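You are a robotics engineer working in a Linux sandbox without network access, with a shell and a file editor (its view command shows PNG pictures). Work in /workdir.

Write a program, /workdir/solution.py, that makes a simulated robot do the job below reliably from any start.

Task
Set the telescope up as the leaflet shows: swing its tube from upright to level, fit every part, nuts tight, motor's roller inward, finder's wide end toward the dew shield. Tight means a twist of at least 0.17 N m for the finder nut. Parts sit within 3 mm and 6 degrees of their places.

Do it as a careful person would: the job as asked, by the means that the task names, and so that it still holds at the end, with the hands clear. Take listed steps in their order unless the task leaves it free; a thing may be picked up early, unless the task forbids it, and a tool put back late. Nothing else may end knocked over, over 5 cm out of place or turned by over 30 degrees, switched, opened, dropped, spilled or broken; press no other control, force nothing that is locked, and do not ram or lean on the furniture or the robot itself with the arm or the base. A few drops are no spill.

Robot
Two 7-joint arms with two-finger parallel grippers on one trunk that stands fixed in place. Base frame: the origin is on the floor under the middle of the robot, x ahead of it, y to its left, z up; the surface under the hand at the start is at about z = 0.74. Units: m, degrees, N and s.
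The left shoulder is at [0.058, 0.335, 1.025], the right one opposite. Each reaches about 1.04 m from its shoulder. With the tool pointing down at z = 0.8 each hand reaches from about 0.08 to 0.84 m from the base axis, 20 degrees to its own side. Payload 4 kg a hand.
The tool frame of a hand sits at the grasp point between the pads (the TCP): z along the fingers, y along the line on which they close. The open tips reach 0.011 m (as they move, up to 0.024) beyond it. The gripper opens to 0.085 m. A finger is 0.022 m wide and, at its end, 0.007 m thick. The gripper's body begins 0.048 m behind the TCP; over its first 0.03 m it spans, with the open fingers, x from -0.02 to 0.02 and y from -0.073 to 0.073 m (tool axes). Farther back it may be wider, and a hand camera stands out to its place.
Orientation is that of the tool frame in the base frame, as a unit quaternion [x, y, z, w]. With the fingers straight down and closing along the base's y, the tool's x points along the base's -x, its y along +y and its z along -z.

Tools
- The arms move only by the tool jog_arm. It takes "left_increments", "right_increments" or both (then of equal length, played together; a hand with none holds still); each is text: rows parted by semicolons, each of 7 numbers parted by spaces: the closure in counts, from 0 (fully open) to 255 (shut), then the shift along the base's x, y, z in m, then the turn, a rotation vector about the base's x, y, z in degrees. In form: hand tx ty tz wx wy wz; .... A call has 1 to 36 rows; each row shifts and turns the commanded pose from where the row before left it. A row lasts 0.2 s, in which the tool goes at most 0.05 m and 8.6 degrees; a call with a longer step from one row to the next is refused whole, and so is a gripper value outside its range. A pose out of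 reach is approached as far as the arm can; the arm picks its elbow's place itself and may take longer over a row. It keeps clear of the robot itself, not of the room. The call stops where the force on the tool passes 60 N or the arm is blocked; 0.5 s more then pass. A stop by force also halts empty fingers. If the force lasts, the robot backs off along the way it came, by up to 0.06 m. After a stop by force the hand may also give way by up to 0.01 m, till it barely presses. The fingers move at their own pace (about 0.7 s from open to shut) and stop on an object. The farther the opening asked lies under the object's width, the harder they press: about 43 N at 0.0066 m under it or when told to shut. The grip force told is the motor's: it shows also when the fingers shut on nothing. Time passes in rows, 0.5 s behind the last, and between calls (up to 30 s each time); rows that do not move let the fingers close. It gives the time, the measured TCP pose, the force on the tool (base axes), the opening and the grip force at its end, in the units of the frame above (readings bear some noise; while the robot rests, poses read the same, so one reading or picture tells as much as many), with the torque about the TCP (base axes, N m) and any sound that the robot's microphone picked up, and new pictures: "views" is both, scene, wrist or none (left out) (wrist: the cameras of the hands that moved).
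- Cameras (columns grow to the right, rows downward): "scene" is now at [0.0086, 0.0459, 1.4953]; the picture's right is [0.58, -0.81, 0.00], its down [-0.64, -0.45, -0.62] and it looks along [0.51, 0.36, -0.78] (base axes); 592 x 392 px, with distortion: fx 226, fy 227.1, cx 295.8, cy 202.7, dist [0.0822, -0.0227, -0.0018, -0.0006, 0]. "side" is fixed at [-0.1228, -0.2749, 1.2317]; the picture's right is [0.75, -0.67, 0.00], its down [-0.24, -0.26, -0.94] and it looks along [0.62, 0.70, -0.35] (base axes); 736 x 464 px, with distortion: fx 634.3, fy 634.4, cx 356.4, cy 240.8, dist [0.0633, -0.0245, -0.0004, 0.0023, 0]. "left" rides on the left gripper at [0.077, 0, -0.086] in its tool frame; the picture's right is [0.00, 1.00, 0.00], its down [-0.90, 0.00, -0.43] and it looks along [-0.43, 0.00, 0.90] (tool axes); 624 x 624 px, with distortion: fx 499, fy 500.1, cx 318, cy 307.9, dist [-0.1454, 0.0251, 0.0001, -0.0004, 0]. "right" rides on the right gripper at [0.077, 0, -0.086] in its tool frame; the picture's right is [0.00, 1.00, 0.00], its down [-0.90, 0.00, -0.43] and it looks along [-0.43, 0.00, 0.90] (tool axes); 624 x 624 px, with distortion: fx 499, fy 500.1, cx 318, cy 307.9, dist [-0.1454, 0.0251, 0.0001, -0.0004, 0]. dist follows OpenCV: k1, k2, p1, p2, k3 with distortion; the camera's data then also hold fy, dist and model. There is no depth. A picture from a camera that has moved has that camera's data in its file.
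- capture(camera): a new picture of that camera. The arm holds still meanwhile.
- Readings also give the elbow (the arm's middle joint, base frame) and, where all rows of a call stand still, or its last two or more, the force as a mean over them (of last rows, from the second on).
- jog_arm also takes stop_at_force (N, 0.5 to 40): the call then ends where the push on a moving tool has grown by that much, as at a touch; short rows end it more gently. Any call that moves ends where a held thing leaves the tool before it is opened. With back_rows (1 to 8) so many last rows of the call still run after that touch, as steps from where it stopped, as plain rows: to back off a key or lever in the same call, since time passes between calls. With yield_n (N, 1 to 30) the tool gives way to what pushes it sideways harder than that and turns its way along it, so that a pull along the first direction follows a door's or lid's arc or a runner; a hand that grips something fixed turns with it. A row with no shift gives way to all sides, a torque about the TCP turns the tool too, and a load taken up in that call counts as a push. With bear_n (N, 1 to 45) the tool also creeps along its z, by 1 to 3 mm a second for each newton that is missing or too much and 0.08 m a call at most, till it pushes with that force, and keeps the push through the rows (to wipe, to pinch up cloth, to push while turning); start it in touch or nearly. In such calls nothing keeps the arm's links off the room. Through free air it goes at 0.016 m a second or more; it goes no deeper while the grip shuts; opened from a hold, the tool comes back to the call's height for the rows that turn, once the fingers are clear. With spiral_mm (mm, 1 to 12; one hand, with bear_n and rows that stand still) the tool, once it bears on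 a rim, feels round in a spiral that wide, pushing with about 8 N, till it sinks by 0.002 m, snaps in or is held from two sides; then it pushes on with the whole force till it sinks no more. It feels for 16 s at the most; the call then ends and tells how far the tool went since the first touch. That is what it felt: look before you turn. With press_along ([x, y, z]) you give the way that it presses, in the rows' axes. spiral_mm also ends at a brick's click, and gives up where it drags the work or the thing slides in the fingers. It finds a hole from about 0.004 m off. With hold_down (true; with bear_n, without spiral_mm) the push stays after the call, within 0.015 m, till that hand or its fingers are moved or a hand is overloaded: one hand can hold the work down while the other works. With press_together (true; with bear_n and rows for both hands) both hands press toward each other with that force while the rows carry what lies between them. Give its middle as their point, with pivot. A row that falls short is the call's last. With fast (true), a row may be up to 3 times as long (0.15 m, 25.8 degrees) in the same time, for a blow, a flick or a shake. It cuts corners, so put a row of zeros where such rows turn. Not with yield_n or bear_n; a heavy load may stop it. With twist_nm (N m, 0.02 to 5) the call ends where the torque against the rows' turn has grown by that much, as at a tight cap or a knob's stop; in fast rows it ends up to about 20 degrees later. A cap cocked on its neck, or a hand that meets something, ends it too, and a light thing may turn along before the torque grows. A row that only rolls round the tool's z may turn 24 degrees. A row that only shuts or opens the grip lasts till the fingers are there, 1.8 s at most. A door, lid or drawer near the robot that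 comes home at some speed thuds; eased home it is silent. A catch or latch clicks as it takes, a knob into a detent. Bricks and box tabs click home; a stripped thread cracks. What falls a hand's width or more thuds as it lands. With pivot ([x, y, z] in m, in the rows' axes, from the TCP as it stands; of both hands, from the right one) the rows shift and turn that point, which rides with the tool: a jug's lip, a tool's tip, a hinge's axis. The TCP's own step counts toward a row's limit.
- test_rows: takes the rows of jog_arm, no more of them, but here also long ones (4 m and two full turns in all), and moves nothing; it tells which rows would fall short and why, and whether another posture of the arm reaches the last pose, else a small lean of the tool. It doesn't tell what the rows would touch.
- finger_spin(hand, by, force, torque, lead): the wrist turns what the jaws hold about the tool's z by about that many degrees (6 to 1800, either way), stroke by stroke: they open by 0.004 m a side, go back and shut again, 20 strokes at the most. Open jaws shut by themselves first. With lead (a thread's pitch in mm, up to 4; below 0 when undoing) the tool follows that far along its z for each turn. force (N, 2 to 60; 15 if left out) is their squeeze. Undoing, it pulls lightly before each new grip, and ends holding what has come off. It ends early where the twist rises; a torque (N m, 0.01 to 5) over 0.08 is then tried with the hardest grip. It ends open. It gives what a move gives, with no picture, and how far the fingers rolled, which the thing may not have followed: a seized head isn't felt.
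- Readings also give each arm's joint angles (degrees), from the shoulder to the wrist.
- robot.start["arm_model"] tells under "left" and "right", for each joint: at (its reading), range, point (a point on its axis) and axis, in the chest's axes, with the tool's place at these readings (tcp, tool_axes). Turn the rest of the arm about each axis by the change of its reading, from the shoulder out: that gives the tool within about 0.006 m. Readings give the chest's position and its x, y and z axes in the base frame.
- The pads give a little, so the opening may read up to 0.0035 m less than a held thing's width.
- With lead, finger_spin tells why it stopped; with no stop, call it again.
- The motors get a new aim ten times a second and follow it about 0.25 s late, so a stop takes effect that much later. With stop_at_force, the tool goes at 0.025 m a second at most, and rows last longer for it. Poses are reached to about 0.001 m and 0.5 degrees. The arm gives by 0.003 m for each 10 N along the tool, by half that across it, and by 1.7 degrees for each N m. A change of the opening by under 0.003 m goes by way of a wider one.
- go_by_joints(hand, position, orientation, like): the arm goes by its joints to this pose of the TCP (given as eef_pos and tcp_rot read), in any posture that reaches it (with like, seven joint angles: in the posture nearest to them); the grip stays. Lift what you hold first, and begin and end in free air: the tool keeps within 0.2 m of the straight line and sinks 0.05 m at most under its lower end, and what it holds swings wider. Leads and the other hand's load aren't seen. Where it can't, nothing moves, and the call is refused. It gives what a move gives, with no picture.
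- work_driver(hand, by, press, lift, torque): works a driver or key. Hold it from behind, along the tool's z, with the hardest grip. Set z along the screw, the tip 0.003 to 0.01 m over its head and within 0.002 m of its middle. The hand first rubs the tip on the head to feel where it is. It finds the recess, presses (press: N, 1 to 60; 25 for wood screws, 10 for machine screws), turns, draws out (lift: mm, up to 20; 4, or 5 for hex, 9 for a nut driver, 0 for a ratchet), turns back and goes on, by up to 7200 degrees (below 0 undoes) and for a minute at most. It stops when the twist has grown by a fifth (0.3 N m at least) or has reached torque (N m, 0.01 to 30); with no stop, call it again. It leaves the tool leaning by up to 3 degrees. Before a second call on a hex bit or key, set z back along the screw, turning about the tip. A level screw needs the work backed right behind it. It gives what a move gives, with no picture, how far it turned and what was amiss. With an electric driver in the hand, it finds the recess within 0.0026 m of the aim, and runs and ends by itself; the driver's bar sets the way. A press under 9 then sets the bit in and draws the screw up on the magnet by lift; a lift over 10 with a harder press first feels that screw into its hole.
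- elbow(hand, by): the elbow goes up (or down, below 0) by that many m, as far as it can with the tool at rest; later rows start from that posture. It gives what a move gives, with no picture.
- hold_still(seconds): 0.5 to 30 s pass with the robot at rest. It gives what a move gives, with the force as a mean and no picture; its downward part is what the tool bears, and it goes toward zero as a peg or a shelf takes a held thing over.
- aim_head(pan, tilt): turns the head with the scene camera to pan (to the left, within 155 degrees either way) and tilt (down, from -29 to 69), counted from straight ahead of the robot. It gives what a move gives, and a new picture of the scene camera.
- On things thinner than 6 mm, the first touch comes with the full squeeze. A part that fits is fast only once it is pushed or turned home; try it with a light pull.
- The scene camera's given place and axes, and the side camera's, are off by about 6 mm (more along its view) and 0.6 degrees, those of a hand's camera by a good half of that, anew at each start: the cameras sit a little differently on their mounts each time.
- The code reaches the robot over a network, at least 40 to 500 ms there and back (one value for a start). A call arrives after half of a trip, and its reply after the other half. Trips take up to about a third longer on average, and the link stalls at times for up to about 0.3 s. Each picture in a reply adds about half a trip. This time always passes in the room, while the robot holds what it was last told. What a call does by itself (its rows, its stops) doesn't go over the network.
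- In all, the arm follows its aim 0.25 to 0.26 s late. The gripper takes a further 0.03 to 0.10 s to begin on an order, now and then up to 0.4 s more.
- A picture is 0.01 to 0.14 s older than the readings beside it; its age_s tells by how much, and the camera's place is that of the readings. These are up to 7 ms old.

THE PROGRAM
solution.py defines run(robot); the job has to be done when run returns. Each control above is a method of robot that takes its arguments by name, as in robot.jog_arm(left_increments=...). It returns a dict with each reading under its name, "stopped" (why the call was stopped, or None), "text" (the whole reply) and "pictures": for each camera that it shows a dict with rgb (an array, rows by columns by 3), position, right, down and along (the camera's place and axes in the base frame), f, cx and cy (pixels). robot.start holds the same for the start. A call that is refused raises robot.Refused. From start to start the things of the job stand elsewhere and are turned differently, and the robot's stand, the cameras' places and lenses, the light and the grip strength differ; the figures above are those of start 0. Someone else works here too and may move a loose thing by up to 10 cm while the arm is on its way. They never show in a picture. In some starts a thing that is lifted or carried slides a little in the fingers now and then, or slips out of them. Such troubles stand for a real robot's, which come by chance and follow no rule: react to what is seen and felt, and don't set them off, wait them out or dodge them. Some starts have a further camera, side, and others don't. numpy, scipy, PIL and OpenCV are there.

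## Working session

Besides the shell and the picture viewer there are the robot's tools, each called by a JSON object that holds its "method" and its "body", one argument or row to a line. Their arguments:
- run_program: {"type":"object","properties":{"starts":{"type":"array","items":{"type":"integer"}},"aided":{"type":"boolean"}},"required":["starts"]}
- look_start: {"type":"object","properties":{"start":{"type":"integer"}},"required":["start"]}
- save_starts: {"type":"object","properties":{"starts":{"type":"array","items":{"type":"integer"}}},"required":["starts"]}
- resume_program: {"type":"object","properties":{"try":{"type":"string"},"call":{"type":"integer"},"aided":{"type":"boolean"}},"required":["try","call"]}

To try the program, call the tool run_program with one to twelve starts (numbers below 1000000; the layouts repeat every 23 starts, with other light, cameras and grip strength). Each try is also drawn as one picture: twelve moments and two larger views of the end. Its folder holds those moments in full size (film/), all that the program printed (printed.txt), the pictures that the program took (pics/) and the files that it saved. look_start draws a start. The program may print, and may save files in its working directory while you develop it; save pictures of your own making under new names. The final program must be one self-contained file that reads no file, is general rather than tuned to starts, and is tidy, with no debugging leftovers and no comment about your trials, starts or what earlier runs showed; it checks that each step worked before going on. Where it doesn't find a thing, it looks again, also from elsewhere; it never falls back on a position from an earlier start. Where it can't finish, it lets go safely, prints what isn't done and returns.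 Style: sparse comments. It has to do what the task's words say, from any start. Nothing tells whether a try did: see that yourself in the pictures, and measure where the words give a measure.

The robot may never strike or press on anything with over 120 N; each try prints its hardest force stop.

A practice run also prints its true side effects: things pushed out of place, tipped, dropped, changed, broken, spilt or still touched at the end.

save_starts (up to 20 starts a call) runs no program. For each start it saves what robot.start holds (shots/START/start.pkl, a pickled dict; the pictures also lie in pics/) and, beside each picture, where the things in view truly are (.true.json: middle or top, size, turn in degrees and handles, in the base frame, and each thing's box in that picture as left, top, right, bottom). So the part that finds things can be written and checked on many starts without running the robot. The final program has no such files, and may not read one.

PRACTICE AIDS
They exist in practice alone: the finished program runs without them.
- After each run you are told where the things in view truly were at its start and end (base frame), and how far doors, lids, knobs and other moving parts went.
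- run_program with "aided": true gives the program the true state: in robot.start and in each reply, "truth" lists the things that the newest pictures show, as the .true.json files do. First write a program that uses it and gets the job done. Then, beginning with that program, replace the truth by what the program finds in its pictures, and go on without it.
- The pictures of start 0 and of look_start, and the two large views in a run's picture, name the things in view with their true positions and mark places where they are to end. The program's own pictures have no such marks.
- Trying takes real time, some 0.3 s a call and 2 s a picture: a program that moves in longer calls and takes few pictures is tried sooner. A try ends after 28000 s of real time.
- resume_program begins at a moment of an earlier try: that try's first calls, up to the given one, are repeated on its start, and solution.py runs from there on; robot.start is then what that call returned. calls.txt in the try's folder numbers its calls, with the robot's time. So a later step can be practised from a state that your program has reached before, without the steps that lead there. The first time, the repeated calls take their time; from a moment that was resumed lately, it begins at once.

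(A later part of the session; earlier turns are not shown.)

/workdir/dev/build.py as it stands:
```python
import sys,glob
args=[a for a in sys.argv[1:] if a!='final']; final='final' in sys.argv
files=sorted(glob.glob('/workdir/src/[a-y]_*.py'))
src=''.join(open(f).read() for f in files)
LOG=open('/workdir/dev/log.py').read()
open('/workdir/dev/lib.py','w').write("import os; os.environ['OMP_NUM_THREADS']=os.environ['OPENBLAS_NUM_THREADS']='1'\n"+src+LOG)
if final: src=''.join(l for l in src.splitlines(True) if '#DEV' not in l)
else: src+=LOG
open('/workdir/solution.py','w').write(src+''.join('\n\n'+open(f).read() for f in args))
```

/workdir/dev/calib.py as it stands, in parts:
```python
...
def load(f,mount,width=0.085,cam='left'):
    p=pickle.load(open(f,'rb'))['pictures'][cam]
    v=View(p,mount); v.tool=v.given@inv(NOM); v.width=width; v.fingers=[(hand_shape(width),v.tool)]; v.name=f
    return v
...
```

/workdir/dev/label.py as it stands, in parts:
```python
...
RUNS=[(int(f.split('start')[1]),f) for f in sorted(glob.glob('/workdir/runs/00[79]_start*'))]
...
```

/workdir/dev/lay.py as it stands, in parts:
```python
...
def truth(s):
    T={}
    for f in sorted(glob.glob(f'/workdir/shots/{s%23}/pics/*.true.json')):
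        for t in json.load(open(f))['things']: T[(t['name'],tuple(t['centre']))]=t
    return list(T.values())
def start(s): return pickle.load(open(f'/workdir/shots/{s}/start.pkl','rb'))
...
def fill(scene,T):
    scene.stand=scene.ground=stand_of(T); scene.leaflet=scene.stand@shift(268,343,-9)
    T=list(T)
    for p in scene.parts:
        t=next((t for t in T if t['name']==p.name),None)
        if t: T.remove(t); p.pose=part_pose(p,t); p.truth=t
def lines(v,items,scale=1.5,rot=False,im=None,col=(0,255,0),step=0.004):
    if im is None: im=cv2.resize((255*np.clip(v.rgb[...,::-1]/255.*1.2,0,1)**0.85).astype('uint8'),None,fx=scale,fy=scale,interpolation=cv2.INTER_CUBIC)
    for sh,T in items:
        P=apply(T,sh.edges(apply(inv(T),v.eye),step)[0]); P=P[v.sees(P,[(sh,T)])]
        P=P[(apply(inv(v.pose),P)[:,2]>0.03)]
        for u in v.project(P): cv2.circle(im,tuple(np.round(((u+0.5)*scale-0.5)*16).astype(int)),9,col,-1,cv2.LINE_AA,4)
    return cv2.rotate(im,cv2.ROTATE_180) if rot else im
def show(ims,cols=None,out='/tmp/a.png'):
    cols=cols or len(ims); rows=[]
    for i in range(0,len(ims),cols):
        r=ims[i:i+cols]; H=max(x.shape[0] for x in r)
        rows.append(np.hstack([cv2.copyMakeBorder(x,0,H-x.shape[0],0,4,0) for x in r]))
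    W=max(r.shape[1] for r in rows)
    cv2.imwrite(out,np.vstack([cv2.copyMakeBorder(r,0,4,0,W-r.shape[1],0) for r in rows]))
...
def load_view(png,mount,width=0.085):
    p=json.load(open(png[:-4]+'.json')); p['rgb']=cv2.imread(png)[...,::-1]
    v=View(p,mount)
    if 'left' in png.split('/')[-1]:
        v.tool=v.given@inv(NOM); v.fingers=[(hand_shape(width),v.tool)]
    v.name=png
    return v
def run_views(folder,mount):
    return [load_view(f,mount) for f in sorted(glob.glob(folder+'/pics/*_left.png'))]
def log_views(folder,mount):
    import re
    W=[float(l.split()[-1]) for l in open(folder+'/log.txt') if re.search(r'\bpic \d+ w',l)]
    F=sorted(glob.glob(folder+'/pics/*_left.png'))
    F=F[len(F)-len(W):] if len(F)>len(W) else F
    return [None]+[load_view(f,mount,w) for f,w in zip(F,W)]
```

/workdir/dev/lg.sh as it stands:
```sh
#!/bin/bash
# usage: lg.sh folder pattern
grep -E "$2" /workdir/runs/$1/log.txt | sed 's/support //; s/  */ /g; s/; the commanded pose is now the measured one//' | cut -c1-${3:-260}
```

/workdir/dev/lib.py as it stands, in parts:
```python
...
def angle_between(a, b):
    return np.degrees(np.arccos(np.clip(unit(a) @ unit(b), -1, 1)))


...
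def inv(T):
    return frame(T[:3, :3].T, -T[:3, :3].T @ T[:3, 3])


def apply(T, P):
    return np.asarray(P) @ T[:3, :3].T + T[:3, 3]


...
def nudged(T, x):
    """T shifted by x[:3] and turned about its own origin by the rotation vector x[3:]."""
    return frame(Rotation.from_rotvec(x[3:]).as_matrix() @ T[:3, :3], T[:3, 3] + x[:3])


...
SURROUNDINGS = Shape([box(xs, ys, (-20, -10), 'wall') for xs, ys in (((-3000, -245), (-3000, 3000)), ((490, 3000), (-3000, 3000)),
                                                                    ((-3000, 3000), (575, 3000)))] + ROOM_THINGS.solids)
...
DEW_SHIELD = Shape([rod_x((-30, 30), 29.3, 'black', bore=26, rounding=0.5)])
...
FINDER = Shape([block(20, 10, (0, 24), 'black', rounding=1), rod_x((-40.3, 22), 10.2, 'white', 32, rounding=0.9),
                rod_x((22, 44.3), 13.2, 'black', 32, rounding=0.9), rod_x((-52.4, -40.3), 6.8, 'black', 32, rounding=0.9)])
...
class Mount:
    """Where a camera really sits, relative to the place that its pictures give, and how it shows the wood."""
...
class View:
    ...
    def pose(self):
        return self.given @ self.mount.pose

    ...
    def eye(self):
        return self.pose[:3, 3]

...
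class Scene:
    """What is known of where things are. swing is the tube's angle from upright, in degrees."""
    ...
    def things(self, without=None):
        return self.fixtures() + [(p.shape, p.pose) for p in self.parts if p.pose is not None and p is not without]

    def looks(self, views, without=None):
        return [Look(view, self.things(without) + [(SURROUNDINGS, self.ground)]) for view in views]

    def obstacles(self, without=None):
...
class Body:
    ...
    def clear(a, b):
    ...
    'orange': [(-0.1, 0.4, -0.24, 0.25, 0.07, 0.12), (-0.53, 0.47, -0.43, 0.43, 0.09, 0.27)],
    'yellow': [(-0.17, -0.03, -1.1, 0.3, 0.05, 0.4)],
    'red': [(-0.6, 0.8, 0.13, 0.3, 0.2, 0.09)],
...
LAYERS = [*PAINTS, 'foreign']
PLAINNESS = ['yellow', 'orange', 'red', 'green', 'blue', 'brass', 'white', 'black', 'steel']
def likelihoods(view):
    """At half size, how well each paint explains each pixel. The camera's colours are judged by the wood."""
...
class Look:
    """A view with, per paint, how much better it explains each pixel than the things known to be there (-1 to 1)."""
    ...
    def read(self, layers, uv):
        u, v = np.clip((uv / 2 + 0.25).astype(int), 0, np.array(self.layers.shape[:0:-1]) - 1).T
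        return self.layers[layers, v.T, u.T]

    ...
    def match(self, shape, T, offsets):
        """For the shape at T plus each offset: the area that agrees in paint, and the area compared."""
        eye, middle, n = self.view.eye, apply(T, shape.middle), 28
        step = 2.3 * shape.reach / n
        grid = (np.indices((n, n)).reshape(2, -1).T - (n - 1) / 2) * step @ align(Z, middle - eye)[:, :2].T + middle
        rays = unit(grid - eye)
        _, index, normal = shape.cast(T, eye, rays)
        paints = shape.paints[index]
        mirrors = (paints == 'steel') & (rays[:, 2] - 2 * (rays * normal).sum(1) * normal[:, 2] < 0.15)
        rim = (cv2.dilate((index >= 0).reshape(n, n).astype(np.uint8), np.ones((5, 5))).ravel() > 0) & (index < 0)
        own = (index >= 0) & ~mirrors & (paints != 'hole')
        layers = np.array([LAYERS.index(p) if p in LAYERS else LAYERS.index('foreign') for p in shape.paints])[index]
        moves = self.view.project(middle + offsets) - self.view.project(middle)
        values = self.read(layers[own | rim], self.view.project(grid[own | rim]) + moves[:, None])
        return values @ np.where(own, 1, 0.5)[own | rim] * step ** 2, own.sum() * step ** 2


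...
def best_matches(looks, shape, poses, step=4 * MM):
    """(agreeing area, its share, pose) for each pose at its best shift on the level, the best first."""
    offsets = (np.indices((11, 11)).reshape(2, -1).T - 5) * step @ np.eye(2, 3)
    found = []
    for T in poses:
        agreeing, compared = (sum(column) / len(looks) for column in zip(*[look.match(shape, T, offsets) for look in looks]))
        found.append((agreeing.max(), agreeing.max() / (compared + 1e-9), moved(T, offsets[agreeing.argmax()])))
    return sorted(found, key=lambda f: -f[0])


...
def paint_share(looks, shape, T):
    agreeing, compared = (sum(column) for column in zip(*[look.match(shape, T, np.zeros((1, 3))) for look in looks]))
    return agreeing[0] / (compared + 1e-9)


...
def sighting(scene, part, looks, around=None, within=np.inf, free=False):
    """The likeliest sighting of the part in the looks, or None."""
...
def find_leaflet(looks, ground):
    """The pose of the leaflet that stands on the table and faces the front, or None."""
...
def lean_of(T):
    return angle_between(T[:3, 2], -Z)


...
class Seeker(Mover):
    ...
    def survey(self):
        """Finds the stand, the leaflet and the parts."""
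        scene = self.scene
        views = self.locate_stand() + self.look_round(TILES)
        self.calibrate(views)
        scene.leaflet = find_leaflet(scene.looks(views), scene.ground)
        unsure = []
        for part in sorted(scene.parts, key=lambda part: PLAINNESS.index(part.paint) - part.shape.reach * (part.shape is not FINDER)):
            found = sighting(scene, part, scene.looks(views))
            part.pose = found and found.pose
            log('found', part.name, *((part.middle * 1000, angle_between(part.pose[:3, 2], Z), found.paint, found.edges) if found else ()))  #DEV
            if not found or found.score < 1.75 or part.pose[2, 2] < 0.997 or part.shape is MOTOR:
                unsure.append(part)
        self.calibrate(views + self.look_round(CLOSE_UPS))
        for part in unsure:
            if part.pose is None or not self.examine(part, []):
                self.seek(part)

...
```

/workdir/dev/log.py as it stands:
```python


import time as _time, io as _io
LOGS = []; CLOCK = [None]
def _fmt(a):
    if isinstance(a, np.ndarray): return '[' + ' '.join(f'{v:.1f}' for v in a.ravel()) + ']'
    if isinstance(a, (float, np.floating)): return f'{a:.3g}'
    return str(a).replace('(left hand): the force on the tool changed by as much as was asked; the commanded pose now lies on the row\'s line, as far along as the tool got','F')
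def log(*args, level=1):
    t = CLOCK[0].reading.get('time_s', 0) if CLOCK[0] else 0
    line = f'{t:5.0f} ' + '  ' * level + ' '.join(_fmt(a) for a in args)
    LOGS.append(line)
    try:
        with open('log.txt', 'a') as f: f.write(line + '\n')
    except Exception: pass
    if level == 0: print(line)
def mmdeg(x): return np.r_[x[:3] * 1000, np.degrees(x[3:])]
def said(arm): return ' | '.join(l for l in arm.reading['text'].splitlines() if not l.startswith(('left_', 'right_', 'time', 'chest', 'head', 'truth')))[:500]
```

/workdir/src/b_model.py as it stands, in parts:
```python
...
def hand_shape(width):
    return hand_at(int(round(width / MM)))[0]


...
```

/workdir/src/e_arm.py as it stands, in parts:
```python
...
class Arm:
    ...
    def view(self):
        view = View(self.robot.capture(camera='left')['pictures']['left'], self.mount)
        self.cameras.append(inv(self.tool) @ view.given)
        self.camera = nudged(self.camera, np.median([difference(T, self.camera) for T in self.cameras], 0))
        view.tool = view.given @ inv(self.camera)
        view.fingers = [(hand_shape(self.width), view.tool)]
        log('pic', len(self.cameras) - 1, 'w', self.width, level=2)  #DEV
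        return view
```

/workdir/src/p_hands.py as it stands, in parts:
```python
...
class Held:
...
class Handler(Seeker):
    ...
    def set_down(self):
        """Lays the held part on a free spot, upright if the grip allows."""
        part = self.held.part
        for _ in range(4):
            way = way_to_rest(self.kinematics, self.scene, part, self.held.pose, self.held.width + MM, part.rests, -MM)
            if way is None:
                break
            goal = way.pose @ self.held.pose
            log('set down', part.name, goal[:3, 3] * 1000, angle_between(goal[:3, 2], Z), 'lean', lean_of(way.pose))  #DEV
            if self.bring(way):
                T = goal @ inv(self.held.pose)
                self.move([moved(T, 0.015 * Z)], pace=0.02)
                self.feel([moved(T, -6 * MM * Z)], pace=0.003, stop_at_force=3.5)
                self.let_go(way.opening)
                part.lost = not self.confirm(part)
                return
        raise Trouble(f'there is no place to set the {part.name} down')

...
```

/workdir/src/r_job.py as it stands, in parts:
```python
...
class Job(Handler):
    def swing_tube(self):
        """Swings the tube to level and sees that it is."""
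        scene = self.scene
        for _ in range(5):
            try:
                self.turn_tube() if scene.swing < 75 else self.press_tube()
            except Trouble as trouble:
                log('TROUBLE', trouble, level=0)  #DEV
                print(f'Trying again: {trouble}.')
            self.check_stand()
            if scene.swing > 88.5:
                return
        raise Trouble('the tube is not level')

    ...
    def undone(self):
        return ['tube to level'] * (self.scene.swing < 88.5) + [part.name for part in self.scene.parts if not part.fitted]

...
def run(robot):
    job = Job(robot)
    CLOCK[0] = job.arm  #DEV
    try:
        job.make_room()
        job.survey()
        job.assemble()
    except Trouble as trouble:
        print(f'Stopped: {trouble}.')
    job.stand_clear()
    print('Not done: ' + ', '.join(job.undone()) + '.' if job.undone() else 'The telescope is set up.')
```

```bash
cd /workdir; dev/lg.sh 018_start16 '.' 170 | grep -v -E 'steer|lag' | awk '$1<420' | cut -c1-150; echo; dev/lg.sh 018_start2 '.' 170 | grep -v -E 'pic|steer|found|no free'
```

```text
 11 pic 1 w 0.0854
 11 stand found 0.696 [1.0 -0.0 0.0 0.5 0.0 1.0 0.0 0.5 0.0 0.0 1.0 0.7 0.0 0.0 0.0 1.0]
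 18 pic 2 w 0.0854
 26 pic 3 w 0.0854
 33 pic 4 w 0.0854
 36 pic 5 w 0.0854
 41 pic 6 w 0.0854
 48 pic 7 w 0.0854
 51 pic 8 w 0.0854
 59 pic 9 w 0.0854
 62 pic 10 w 0.0854
 64 pic 11 w 0.0854
 64 calibrated [500.1 509.8 749.4] 0.0407 [0.9 -0.1 -8.0 0.1 -0.1 0.3]
 64 found battery pack [408.8 764.5 766.2] 0.407 0.631 0.797
 64 found finder bracket [386.9 717.8 764.1] 1.12 0.795 0.808
 64 found red eyepiece [473.1 268.6 782.9] 0.232 0.677 0.756
 64 found green eyepiece [339.9 509.8 775.1] 0.349 0.776 0.721
 64 found blue eyepiece [302.0 325.5 778.4] 0.491 0.765 0.781
 64 found finder nut [406.2 314.5 757.1] 0.132 0.656 0.867
 64 found finder nut [697.4 153.6 747.9] 0.0274 0.726 0.82
 64 found keypad [302.8 629.7 759.9] 0.501 0.71 0.867
 64 found finder scope [656.0 503.4 763.0] 1.11 0.71 0.859
 64 found dew shield [570.0 774.9 781.4] 0.0971 0.826 0.768
 64 found roller motor [385.7 918.3 760.4] 0.546 0.62 0.674
 64 found barlow lens [681.9 266.2 770.0] 0.2 0.663 0.668
 64 found counterweight [318.0 422.7 760.5] 0.166 0.95 0.846
 95 pic 12 w 0.0854
 104 pic 13 w 0.0854
 104 calibrated [500.0 509.8 749.3] 0.0465 [0.8 0.0 -8.0 0.1 -0.1 0.3]
 117 pic 14 w 0.0854
 121 pic 15 w 0.0854
 121 examine roller motor 2 [0.2 -0.2 0.8 -0.9 -0.2 -0.4] 0.414 0.69 0.595
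 121 take keypad grip 0.76 way 0.168 lean 12.5 q [-42.2 34.3 0.0 96.2 7.6 60.3 28.4]
 130 pic 16 w 0.0643
 130 confirm [0.2 0.1 0.1 0.0 -0.3 0.1] 0.352 0.917
 136 pic 17 w 0.0643
 136 confirm [0.1 0.1 0.0 -0.0 -0.1 0.1] 0.123 0.862
 136 not at the part None
 138 TROUBLE the fingers did not get round the keypad
 143 pic 18 w 0.0852
 143 seek keypad [-197.0 120.1 0.0] [302.9 629.8 759.7] 0.918 0.958
 147 pic 19 w 0.0852
 152 pic 20 w 0.0852
 152 examine keypad 2 [0.2 0.1 0.4 0.5 -0.9 -0.2] 0.386 0.642 0.866
 152 take keypad grip 0.76 way 0.79 lean 11.9 q [-64.8 18.3 0.0 126.0 -19.9 30.7 -107.8]
 159 pic 21 w 0.064
 159 confirm [-0.3 -0.2 0.1 0.1 -0.3 0.0] 0.851 0.94
 165 pic 22 w 0.064
 165 confirm [0.1 0.3 -0.0 0.1 -0.0 0.1] 0.847 0.896
 167 shut 40.3 of 40 force [-0.8 -0.1 -0.4]
 170 pic 23 w 0.0403
 170 hold [0.1 0.4 1.1 -0.4 -0.0 -1.1] still 0.767 0.832 slid 0.779 0.845 
 170 set down keypad [330.2 89.8 740.3] 0.000115 lean 12
 175 TROUBLE the keypad slipped out of the fingers
 182 pic 24 w 0.0848
 182 seek keypad [-148.2 -71.9 0.0] [339.8 583.9 760.1] 0.878 0.92
 187 pic 25 w 0.0848
 195 pic 26 w 0.0848
 195 examine keypad 2 [0.0 0.1 -0.1 -0.3 -0.0 0.1] 0.0426 0.755 0.846
 195 take keypad grip 0.76 way 0.677 lean 12 q [-57.5 18.5 0.0 125.7 -20.7 32.2 -98.5]
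 202 pic 27 w 0.0639
 202 confirm [-0.2 -0.2 0.0 0.0 0.0 -0.0] 0.864 0.933
 208 pic 28 w 0.0639
 208 confirm [0.3 0.1 0.0 -0.0 -0.3 -0.0] 0.745 0.871
 210 shut 40.3 of 40 force [0.3 -0.2 2.4]
 213 pic 29 w 0.0403
 213 hold [-0.1 0.3 0.9 -0.1 0.4 -1.0] still 0.755 0.814 slid 0.756 0.823 
 218 pic 30 w 0.0403
 218 hold [-0.4 -0.0 0.5 -0.2 -0.4 -0.2] still 0.748 0.85 slid 0.776 0.859 
 218 stand [-0.1 0.1 0.0] swing 0.0465 0.768
 220 pic 31 w 0.0403
 220 hold [-0.3 -0.0 0.2 -0.1 -0.2 -0.1] still 0.737 0.857 slid 0.759 0.858 
 220 stand [0.1 0.0 0.0] swing 0.0465 0.765
 227 push 3.5 lacking 0.534 force [-0.7 -1.0 -0.6] off [-0.7 0.5 0.5 0.1 -0.4 0.2]
 231 pic 32 w 0.0512
 231 seated? keypad [-1.7 -0.1 1.6] 0.151 0.818 0.948
 231 keypad fitted
 231 take battery pack grip 1.16 way 0.405 lean 11.6 q [-56.7 51.0 0.0 61.2 -7.5 77.0 -36.3]
 242 pic 33 w 0.0819
 242 confirm [0.0 0.1 -0.0 -0.0 -0.1 -0.2] 0.817 0.879
 247 pic 34 w 0.0819
 247 confirm [-0.0 -0.2 0.2 -0.3 0.4 -0.0] 0.65 0.804
 250 shut 58.1 of 58 force [-0.2 0.1 -0.2]
 252 pic 35 w 0.0581
 252 hold [-0.6 -0.0 -0.2 -0.2 -0.6 0.6] still 0.738 0.778 slid 0.745 0.774 
 258 pic 36 w 0.0581
 258 hold [0.3 0.1 -0.4 0.1 -0.9 -0.5] still 0.349 0.824 slid 0.345 0.825 
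 258 stand [0.2 0.4 0.0] swing 0.0465 0.631
 260 pic 37 w 0.0581
 260 hold [0.2 -0.0 -0.1 0.0 0.0 -0.0] still 0.29 0.818 slid 0.291 0.819 
 260 stand [0.2 0.1 0.0] swing 0.0465 0.607
 266 push 3.5 lacking 0.864 force [-0.9 -0.4 -0.1] off [0.4 0.3 0.9 -0.3 0.0 0.1]
 271 pic 38 w 0.0692
 271 seated? battery pack [0.5 0.9 1.1] 0.29 0.392 0.919
 271 battery pack fitted
 271 take blue eyepiece grip 0.16 way 0.263 lean 12.4 q [0.2 16.9 0.0 121.8 -0.4 53.7 0.2]
 282 pic 39 w 0.059
 282 confirm [0.4 0.3 0.1 0.2 0.1 -0.0] 0.444 0.742
 288 pic 40 w 0.059
 288 confirm [0.9 0.4 0.6 0.1 -0.4 -0.1] 0.231 0.724
 290 shut 36.9 of 36 force [0.4 0.2 0.6]
 293 pic 41 w 0.0369
 293 hold [0.8 0.4 1.7 -0.0 -1.2 0.0] still -0.000502 0.589 slid -0.000498 0.595 
 305 pic 42 w 0.0369
 305 hold [0.5 0.0 0.3 0.0 0.9 0.0] still 0.52 0.703 slid 0.525 0.704 
 305 stand [-0.2 -0.0 0.0] swing 0.211 0.819
 307 pic 43 w 0.0369
 307 hold [-0.1 0.1 0.1 -0.1 -0.0 0.0] still 0.432 0.694 slid 0.435 0.693 
 307 stand [-0.2 0.1 0.0] swing 0.0465 0.799
 312 push 3.5 lacking 0.621 force [-0.2 -0.7 1.2] off [-0.7 0.1 0.6 0.3 -0.1 -0.1]
 317 pic 44 w 0.0474
 317 seated? blue eyepiece [-2.6 0.3 2.1] 2.32 0.189 0.745
 323 pic 45 w 0.0853
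 334 drift [-55.8 0.8 0.0 96.5 -38.1 81.8 39.5] [35.8 -0.7 36.3 0.7 0.1 0.6 0.2]
 336 drift [-55.8 19.0 0.0 125.9 -55.4 47.9 77.4] [26.3 2.1 33.9 0.4 -6.6 11.1 7.6]
 336 pic 46 w 0.0853
 336 stand [0.1 0.0 -0.1] swing -0.138 0.759
 336 seated? blue eyepiece [-0.6 -0.4 -0.3] 1.74 0.206 0.731
 345 pic 47 w 0.0853
 345 seek blue eyepiece [-48.8 -69.9 0.0]
 347 pic 48 w 0.0853
 347 seek blue eyepiece [-110.0 -110.0 0.0]
 357 pic 49 w 0.0853
 357 seek blue eyepiece [-30.0 0.0 20.0]
 368 pic 50 w 0.0853
 368 seek blue eyepiece [40.0 -110.0 20.0]
 372 pic 51 w 0.0853
 372 seek blue eyepiece [130.0 -100.0 0.0]
 379 pic 52 w 0.0853
 379 seek blue eyepiece [-110.0 110.0 0.0]
 385 pic 53 w 0.0853
 385 seek blue eyepiece [40.0 110.0 20.0]
 396 pic 54 w 0.0853
 396 seek blue eyepiece [130.0 30.0 0.0]
 402 pic 55 w 0.0853
 402 seek blue eyepiece [130.0 100.0 0.0]
 406 pic 56 w 0.0853
 406 seek blue eyepiece [-110.0 -340.0 0.0]
 410 pic 57 w 0.0853
 410 seek blue eyepiece [130.0 -330.0 0.0]
 416 pic 58 w 0.0853
 416 seek blue eyepiece [300.0 -100.0 0.0]

 16 drift [-47.1 -32.7 0.0 117.1 -26.3 58.6 33.8] [67.0 -6.6 16.3 0.4 52.8 0.1 -61.8]
 52 lag jog_arm [1.6 -2.2 0.1 -0.0 0.0 0.0] [20.0 16.0 2.0 60.0 22.0 91.0 -58.0]
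 72 calibrated [450.0 409.9 749.1] -0.00942 [-1.0 0.9 -1.5 0.4 0.0 0.1]
 120 calibrated [450.1 409.9 749.1] 0.0224 [-0.7 0.9 -1.4 0.4 -0.0 0.1]
 136 examine roller motor 2 [0.5 -0.7 0.8 -0.7 -0.2 0.6] 0.508 0.747 0.543
 136 take keypad grip 0.76 way 0.13 lean 12.3 q [-53.1 32.9 0.0 99.1 -2.0 60.3 -9.2]
 143 confirm [0.2 0.2 0.2 0.1 -0.2 -0.1] 0.781 0.902
 148 lag jog_arm [-0.1 2.6 -1.3 -0.1 -0.0 0.1] [-52.0 40.0 1.0 106.0 -4.0 46.0 -7.0]
 148 confirm [-0.2 -0.4 0.2 -0.1 -0.1 -0.1] 0.637 0.853
 150 lag jog_arm [0.0 2.8 -0.9 -0.1 -0.0 0.1] [-52.0 40.0 1.0 106.0 -4.0 46.0 -7.0]
 150 shut 39.8 of 40 force [1.2 0.2 0.4]
 152 hold [-1.7 0.2 -0.9 0.1 0.4 -0.8] still 0.576 0.784 slid 0.578 0.786 
 152 set down keypad [320.1 629.9 749.1] 0.000115 lean 12.3
 184 hold [-0.3 0.2 0.3 -0.4 -0.1 0.4] still 0.428 0.793 slid 0.429 0.795 
 192 confirm [-0.2 0.2 0.1 0.0 -0.2 0.2] 0.601 0.907
 195 lag jog_arm [-1.5 -0.8 2.1 0.0 -0.1 -0.1] [-43.0 10.0 1.0 93.0 3.0 89.0 14.0]
```

```bash
cd /workdir; cat >> dev/log.py <<'E'
import pickle as _pickle
JOB = [None]; STATES = {}
def dump(tag):
    j = JOB[0]
    if j is None: return
    s = j.scene
    STATES[tag] = dict(stand=s.stand, ground=s.ground, leaflet=s.leaflet, swing=s.swing, parts=[(p.pose, p.fitted, p.handled, list(p.failed)) for p in s.parts],
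        held=j.held and (s.parts.index(j.held.part), j.held.pose, j.held.width), joints=j.arm.joints, tool=j.arm.tool, width=j.arm.width, mount=j.arm.mount.pose, woods=list(j.arm.mount.woods), camera=j.arm.camera, time=j.arm.reading.get('time_s'))
    try:
        with open('states.pkl', 'wb') as f: _pickle.dump(STATES, f)
    except Exception: pass
E
python3 - <<'E'
def sub(f,*pairs):
    s=open(f).read()
    for a,b in pairs:
        assert a in s,(f,a)
        s=s.replace(a,b)
    open(f,'w').write(s)
sub('src/e_arm.py',("'w', self.width, level=2)  #DEV","'w', self.width, level=2); dump(len(self.cameras) - 1)  #DEV"))
sub('src/r_job.py',("CLOCK[0] = job.arm  #DEV","CLOCK[0] = job.arm; JOB[0] = job  #DEV"),
("log('TROUBLE', trouble, level=0)  #DEV","log('TROUBLE', trouble); dump(f'T{self.arm.reading[\"time_s\"]:.0f}')  #DEV"),
("['tube to level'] * (self.scene.swing < 88.5)","['tube to level'] * int(self.scene.swing < 88.5)"))
sub('src/p_hands.py',("'lean', lean_of(way.pose))  #DEV","'lean', lean_of(way.pose)); dump(f'S{self.arm.reading[\"time_s\"]:.0f}')  #DEV"))
E
cat >> dev/lay.py <<'E'
def restore(folder,tag):
    """job as it was at a dump; with an int tag also job.view"""
    import re
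    folder='/workdir/runs/'+folder; S=pickle.load(open(folder+'/states.pkl','rb')); d=S[tag]
    class R: pass
    r=R(); r.start=start(int(folder.split('start')[1])%23); job=Job(r); s=job.scene
    s.stand,s.ground,s.leaflet,s.swing=d['stand'],d['ground'],d['leaflet'],d['swing']
    for p,x in zip(s.parts,d['parts']): p.pose,p.fitted,p.handled,p.failed=x
    job.held=d['held'] and Held(s.parts[d['held'][0]],*d['held'][1:])
    a=job.arm; a.mount.pose=d['mount']; a.mount.woods=d['woods']; a.camera=d['camera']
    a.reading.update({'left_joint angles':np.degrees(d['joints']),'left_eef_pos':d['tool'][:3,3],'left_tcp_rot':Rotation.from_matrix(d['tool'][:3,:3]).as_quat(),'left_width':d['width']}); a.aim=a.tool
    F=sorted(glob.glob(folder+'/pics/*_left.png')); F=F[len(F)-max(k for k in S if isinstance(k,int)):]
    def pic(n):
        v=load_view(F[n-1],a.mount,S[n]['width']); v.tool=v.given@inv(a.camera); v.fingers=[(hand_shape(S[n]['width']),v.tool)]; return v
    job.pic=pic; job.tags=list(S)
    if isinstance(tag,int): job.view=pic(tag)
    return job
def layer(look,paint,scale=1.0):
    L=look.layers[LAYERS.index(paint)]
    return cv2.resize(np.dstack([np.clip(-L,0,1),np.clip(L,0,1)*0+0.0,np.clip(L,0,1)])*255,None,fx=2*scale,fy=2*scale).astype('uint8')
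E
python3 dev/build.py; cd dev; rm -f /tmp/a.png; python3 - <<'E'
from lay import *
m=Mount(); m.pose=nudged(np.eye(4),np.r_[0.8e-3,0,-8e-3,np.radians([.1,-.1,.3])]); V=log_views('../runs/018_start16',m)
for v in V[1:12]: likelihoods(v)
print(np.round(m.woods))
ims=[];L=[]
for i,p in ((16,'white'),(17,'white'),(37,'yellow'),(41,'blue'),(44,'blue')):
    l=Look(V[i],[]); ims.append(lines(V[i],[],0.6)); L.append(layer(l,p,0.6))
print(np.round(m.woods[-4:]))
show(ims+L,5)
E
```

```text
[[122. 100.  68.]
 [130. 108.  74.]
 [108.  88.  56.]
 [134. 108.  74.]
 [124. 100.  66.]
 [114.  92.  58.]
 [118.  94.  62.]
 [134. 110.  74.]
 [140. 112.  76.]
 [132. 106.  74.]
 [130. 106.  72.]]
[[114.  96.  66.]
 [ 98.  82.  52.]
 [152. 128.  90.]
 [164. 138.  96.]]
```

View /tmp/a.png

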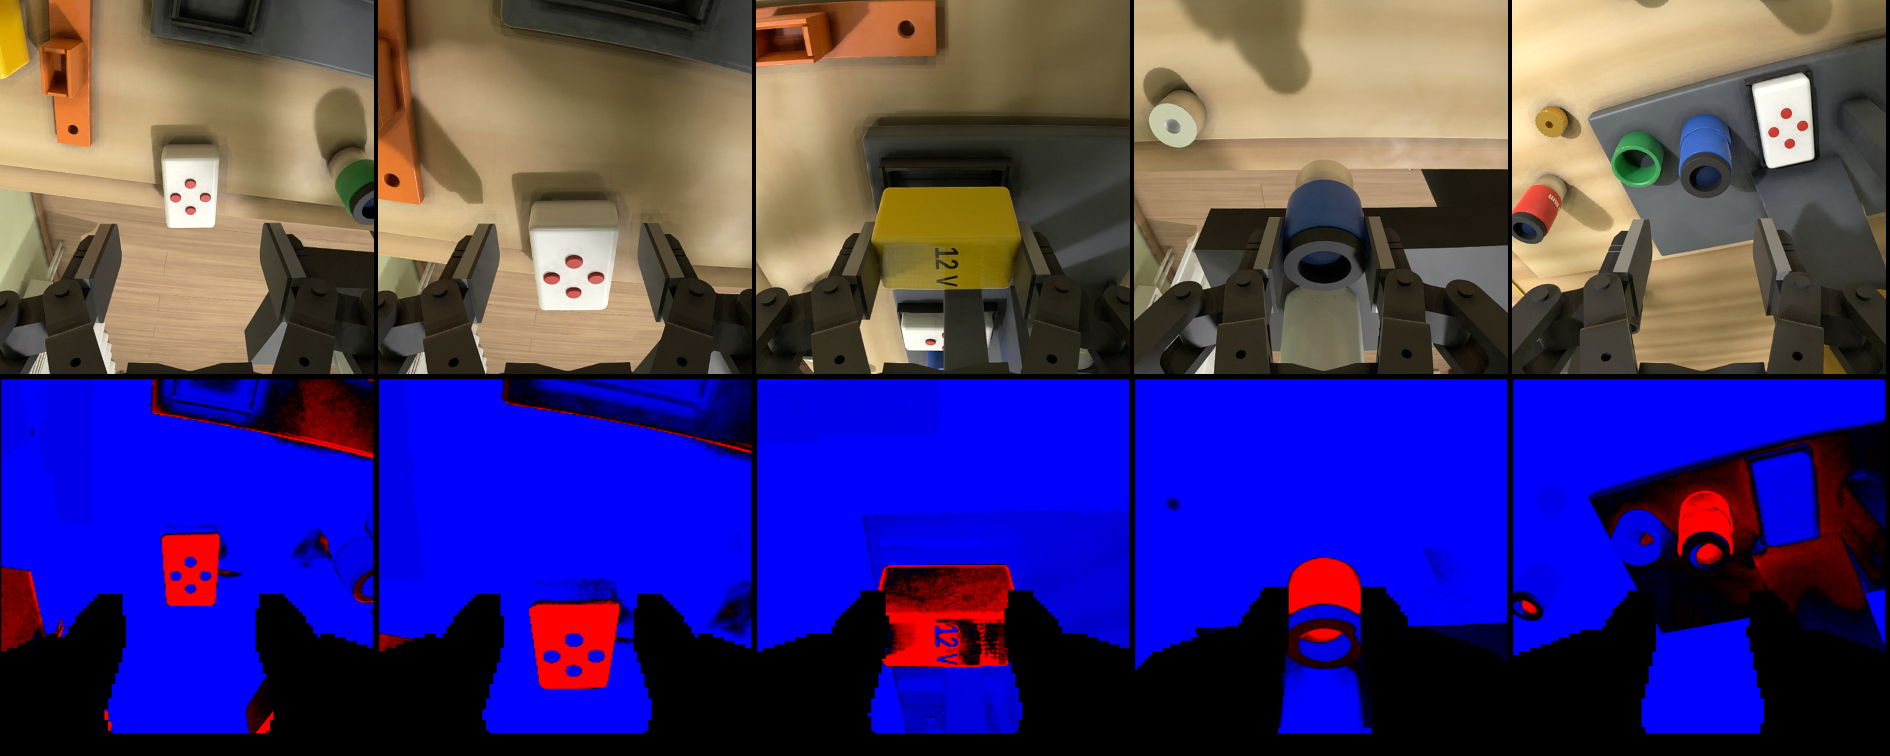

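```bash
cd /workdir; cat > dev/ed.py <<'E'
def sub(f,*pairs):
    f='/workdir/src/'+f; s=open(f).read()
    for a,b in pairs:
        assert a in s,(f,a)
        s=s.replace(a,b)
    open(f,'w').write(s)
E
cd dev; python3 - <<'E'
from ed import sub
sub('h_find.py',
("the area that agrees in paint, and the area compared.","the area that agrees in paint, less what does not, and the area that tells."),
("""        return values @ np.where(own, 1, 0.5)[own | rim] * step ** 2, own.sum() * step ** 2
""","""        areas = np.where(own, 1, 0.5)[own | rim] * step ** 2
        return values @ areas, np.abs(values) @ areas + 0.15 * own.sum() * step ** 2
"""),
("agreeing.max() / (compared + 1e-9), moved","agreeing.max() / (compared[agreeing.argmax()] + 1e-9), moved"),
("return agreeing[0] / (compared + 1e-9)","return agreeing[0] / (compared[0] + 1e-9)"),
("'yellow': [(-0.17, -0.03, -1.1, 0.3, 0.05, 0.4)],","'yellow': [(-0.17, -0.03, -1.1, 0.3, 0.05, 0.4), (-0.7, 0, -1.7, 0.3, 0.07, 0.4)],"))
sub('f_scene.py',
('''    def looks(self, views, without=None):
        return [Look(view, self.things(without) + [(SURROUNDINGS, self.ground)]) for view in views]
''','''    def looks(self, views, without=None, table_only=False):
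        return [Look(view, self.things(without) + [(SURROUNDINGS, self.ground)] * table_only) for view in views]
'''))
sub('n_seek.py',
("find_leaflet(scene.looks(views), scene.ground)","find_leaflet(scene.looks(views, table_only=True), scene.ground)"),
("sighting(scene, part, scene.looks(views))","sighting(scene, part, scene.looks(views, table_only=True))"))
E
cd ..; python3 dev/build.py; cd dev; cat > t_find.py <<'E'
import sys,time
from lay import *
import lib
from label import RUNS
cal=pickle.load(open('cal.pkl','rb'))
sel=[int(a) for a in sys.argv[1:]]; ALL=[]
old=lib.settled
def spy(*a):
    x=old(*a); ALL.append(x); return x
lib.settled=spy
for s,f in RUNS:
    if sel and s not in sel: continue
    m=Mount(); m.pose=cal[s][0]; V=run_views(f,m)[1:]; tr=Scene(); fill(tr,truth(s))
    sc=Scene(); sc.stand=sc.ground=cal[s][1]; sc.leaflet=cal[s][2]
    t0=time.time(); out=[]
    for p in sorted(sc.parts,key=lambda part: PLAINNESS.index(part.paint) - part.shape.reach * (part.shape is not FINDER)):
        ALL.clear(); x=sighting(sc,p,sc.looks(V,table_only=True))
        if x is None: out.append(f'{p.name}: NONE'); continue
        p.pose=x.pose
        near=lambda T:min((q for q in tr.parts if q.name==p.name),key=lambda q:np.linalg.norm(q.middle-apply(T,p.shape.middle)))
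        q=near(x.pose)
        d=np.linalg.norm(p.middle-q.middle)*1000; tilt=angle_between(x.pose[:3,2],Z); tt=q.truth['tilt']*(p.shape is not DEW_SHIELD)
        if d>2.5 or abs(tilt-tt)>6 or x.score<1.9: out.append(f'{p.name}: [{x.paint:.2f} {x.edges:.2f} d{d:.0f} t{tilt:.0f}/{tt:.0f}]')
        bad=[b for b in ALL if np.linalg.norm(apply(b.pose,p.shape.middle)-near(b.pose).middle)>0.04 and b.score>1.35]
        if bad: b=max(bad,key=lambda b:b.score); out.append(f'FALSE {p.name} {b.paint:.2f} {b.edges:.2f}')
    pickle.dump([p.pose for p in sc.parts],open(f'/workdir/dev/found_{s}.pkl','wb'))
    print('start',s,round(time.time()-t0),*out,flush=True)
E
(python3 t_find.py 0 7 1 11 14 15 17 > /tmp/f1.txt &  python3 t_find.py 18 19 22 3 6 8 9 > /tmp/f2.txt; wait); cat /tmp/f1.txt /tmp/f2.txt
```

```text
start 0 20 finder nut: [0.64 0.77 d2 t12/0]
start 7 18
start 1 20 green eyepiece: [0.51 0.68 d1 t3/0] barlow lens: [0.52 0.58 d0 t1/0]
start 11 20
start 14 19 finder nut: [0.71 0.83 d2 t7/0]
start 15 18
start 17 22
start 18 20
start 19 21
start 22 20 barlow lens: [0.43 0.71 d1 t1/0]
start 3 22
start 6 21
start 8 21
start 9 22
```

{"method": "run_program", "body": {
  "starts": [16,2]
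}}

```text
start 16: the program ran to its end; ended at 1584 s after 567 calls; force stops 0; side effects: none; picture: runs/019_start16/film.png
truly, at the start (base frame, m): roller motor middle [0.385, 0.919, 0.761], turned -27.0 degrees; battery pack middle [0.409, 0.765, 0.766], turned -85.0 degrees; keypad middle [0.303, 0.63, 0.76], turned -81.0 degrees; blue eyepiece middle [0.302, 0.326, 0.778], turned -21.0 degrees; green eyepiece middle [0.34, 0.51, 0.775], turned -65.0 degrees; red eyepiece middle [0.473, 0.269, 0.782], turned 168.0 degrees; barlow lens middle [0.682, 0.267, 0.77], turned -86.0 degrees; counterweight middle [0.318, 0.423, 0.76], turned -25.0 degrees; dew shield middle [0.57, 0.775, 0.781], turned -1.0 degrees; finder bracket middle [0.387, 0.718, 0.764], turned -1.0 degrees; finder scope middle [0.656, 0.504, 0.763], turned -81.0 degrees; finder nut middle [0.406, 0.315, 0.756], turned -22.0 degrees; finder nut middle [0.697, 0.154, 0.747], turned -164.0 degrees; telescope tube middle [0.537, 0.512, 0.956], turned to -0.0 degrees (shut 0.0, open 90.0); yellow lead middle [0.613, 0.052, 0.743]; telescope stand middle [0.5, 0.51, 0.857], turned -90.0 degrees
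truly, at the end (base frame, m): roller motor middle [0.469, 0.563, 0.949], turned -90.0 degrees; battery pack middle [0.452, 0.638, 0.784], turned -90.0 degrees; keypad middle [0.452, 0.504, 0.778], turned 90.0 degrees; blue eyepiece middle [0.452, 0.44, 0.798], turned -161.0 degrees; green eyepiece middle [0.452, 0.382, 0.795], turned -20.0 degrees; red eyepiece middle [0.541, 0.656, 1.043], turned 94.0 degrees; barlow lens middle [0.54, 0.655, 1.002], turned -42.0 degrees; counterweight middle [0.539, 0.415, 0.988], turned 38.0 degrees; dew shield middle [0.54, 0.356, 0.948], turned 0.0 degrees; finder bracket middle [0.539, 0.51, 0.994], turned -90.0 degrees; finder scope middle [0.539, 0.514, 1.02], turned -90.0 degrees; finder nut middle [0.54, 0.462, 0.992], turned 73.0 degrees; finder nut middle [0.54, 0.558, 0.992], turned 102.0 degrees; telescope tube middle [0.537, 0.503, 0.951], turned to 90.0 degrees (shut 0.0, open 90.0)
truly, parts that move: telescope tube turns from 0 (shut) to 90 (open) degrees: -0 at the start, -0 to 90 on the way, 90 at the end
Trying again: the blue eyepiece slipped out of the fingers.
Trying again: the roller motor slipped out of the fingers.
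Stopped: the finder bracket was not found.
Not done: finder bracket, barlow lens.

start 2: the program ran to its end; ended at 194 s after 68 calls; force stops 0; side effects: none; picture: runs/019_start2/film.png
truly, at the start (base frame, m): roller motor middle [0.437, 0.765, 0.77], turned -88.0 degrees; battery pack middle [0.402, 0.691, 0.766], turned 80.0 degrees; keypad middle [0.286, 0.601, 0.76], turned 153.0 degrees; blue eyepiece middle [0.338, 0.067, 0.778], turned 179.0 degrees; green eyepiece middle [0.643, 0.297, 0.766], turned 12.0 degrees; red eyepiece middle [0.25, 0.094, 0.782], turned 136.0 degrees; barlow lens middle [0.471, 0.192, 0.779], turned -172.0 degrees; counterweight middle [0.456, 0.073, 0.76], turned -54.0 degrees; dew shield middle [0.52, 0.675, 0.781], turned -6.0 degrees; finder bracket middle [0.279, 0.413, 0.764], turned 109.0 degrees; finder scope middle [0.262, 0.732, 0.772], turned -50.0 degrees; finder nut middle [0.272, 0.513, 0.756], turned 35.0 degrees; finder nut middle [0.327, 0.004, 0.747], turned -101.0 degrees; telescope tube middle [0.488, 0.412, 0.956], turned to -0.0 degrees (shut 0.0, open 90.0); telescope stand middle [0.45, 0.41, 0.857], turned -90.0 degrees; telescope board middle [0.405, 0.41, 0.75], turned -90.0 degrees
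truly, at the end (base frame, m): roller motor middle [0.437, 0.765, 0.77], turned -87.0 degrees; battery pack middle [0.402, 0.691, 0.766], turned 80.0 degrees; keypad middle [0.32, 0.63, 0.76], turned 120.0 degrees; blue eyepiece middle [0.338, 0.067, 0.778], turned 179.0 degrees; green eyepiece middle [0.643, 0.297, 0.766], turned 12.0 degrees; red eyepiece middle [0.25, 0.094, 0.782], turned 136.0 degrees; barlow lens middle [0.471, 0.192, 0.779], turned -172.0 degrees; counterweight middle [0.456, 0.073, 0.76], turned -54.0 degrees; dew shield middle [0.52, 0.675, 0.781], turned -6.0 degrees; finder bracket middle [0.279, 0.413, 0.764], turned 109.0 degrees; finder scope middle [0.262, 0.732, 0.772], turned -50.0 degrees; finder nut middle [0.272, 0.513, 0.756], turned 35.0 degrees; finder nut middle [0.327, 0.004, 0.747], turned -101.0 degrees; telescope tube middle [0.488, 0.412, 0.956], turned to -0.0 degrees (shut 0.0, open 90.0)
truly, parts that move: telescope tube turns from 0 (shut) to 90 (open) degrees: -0 at the start, -0 to -0 on the way, -0 at the end
Trying again: there is no free way.
Trying again: there is no free way.
Trying again: there is no free way.
Trying again: there is no free way.
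Trying again: there is no free way.
Trying again: there is no free way.
Trying again: there is no free way.
Trying again: there is no free way.
Trying again: there is no free way.
Trying again: there is no free way.
Trying again: there is no free way.
Trying again: there is no free way.
Trying again: there is no free way.
Trying again: there is no free way.
Trying again: there is no free way.
Trying again: there is no free way.
Stopped: the keypad would not go into its place.
Not done: tube to level, keypad, battery pack, blue eyepiece, green eyepiece, roller motor, dew shield, counterweight, finder bracket, finder nut, finder nut, finder scope, barlow lens, red eyepiece.
```

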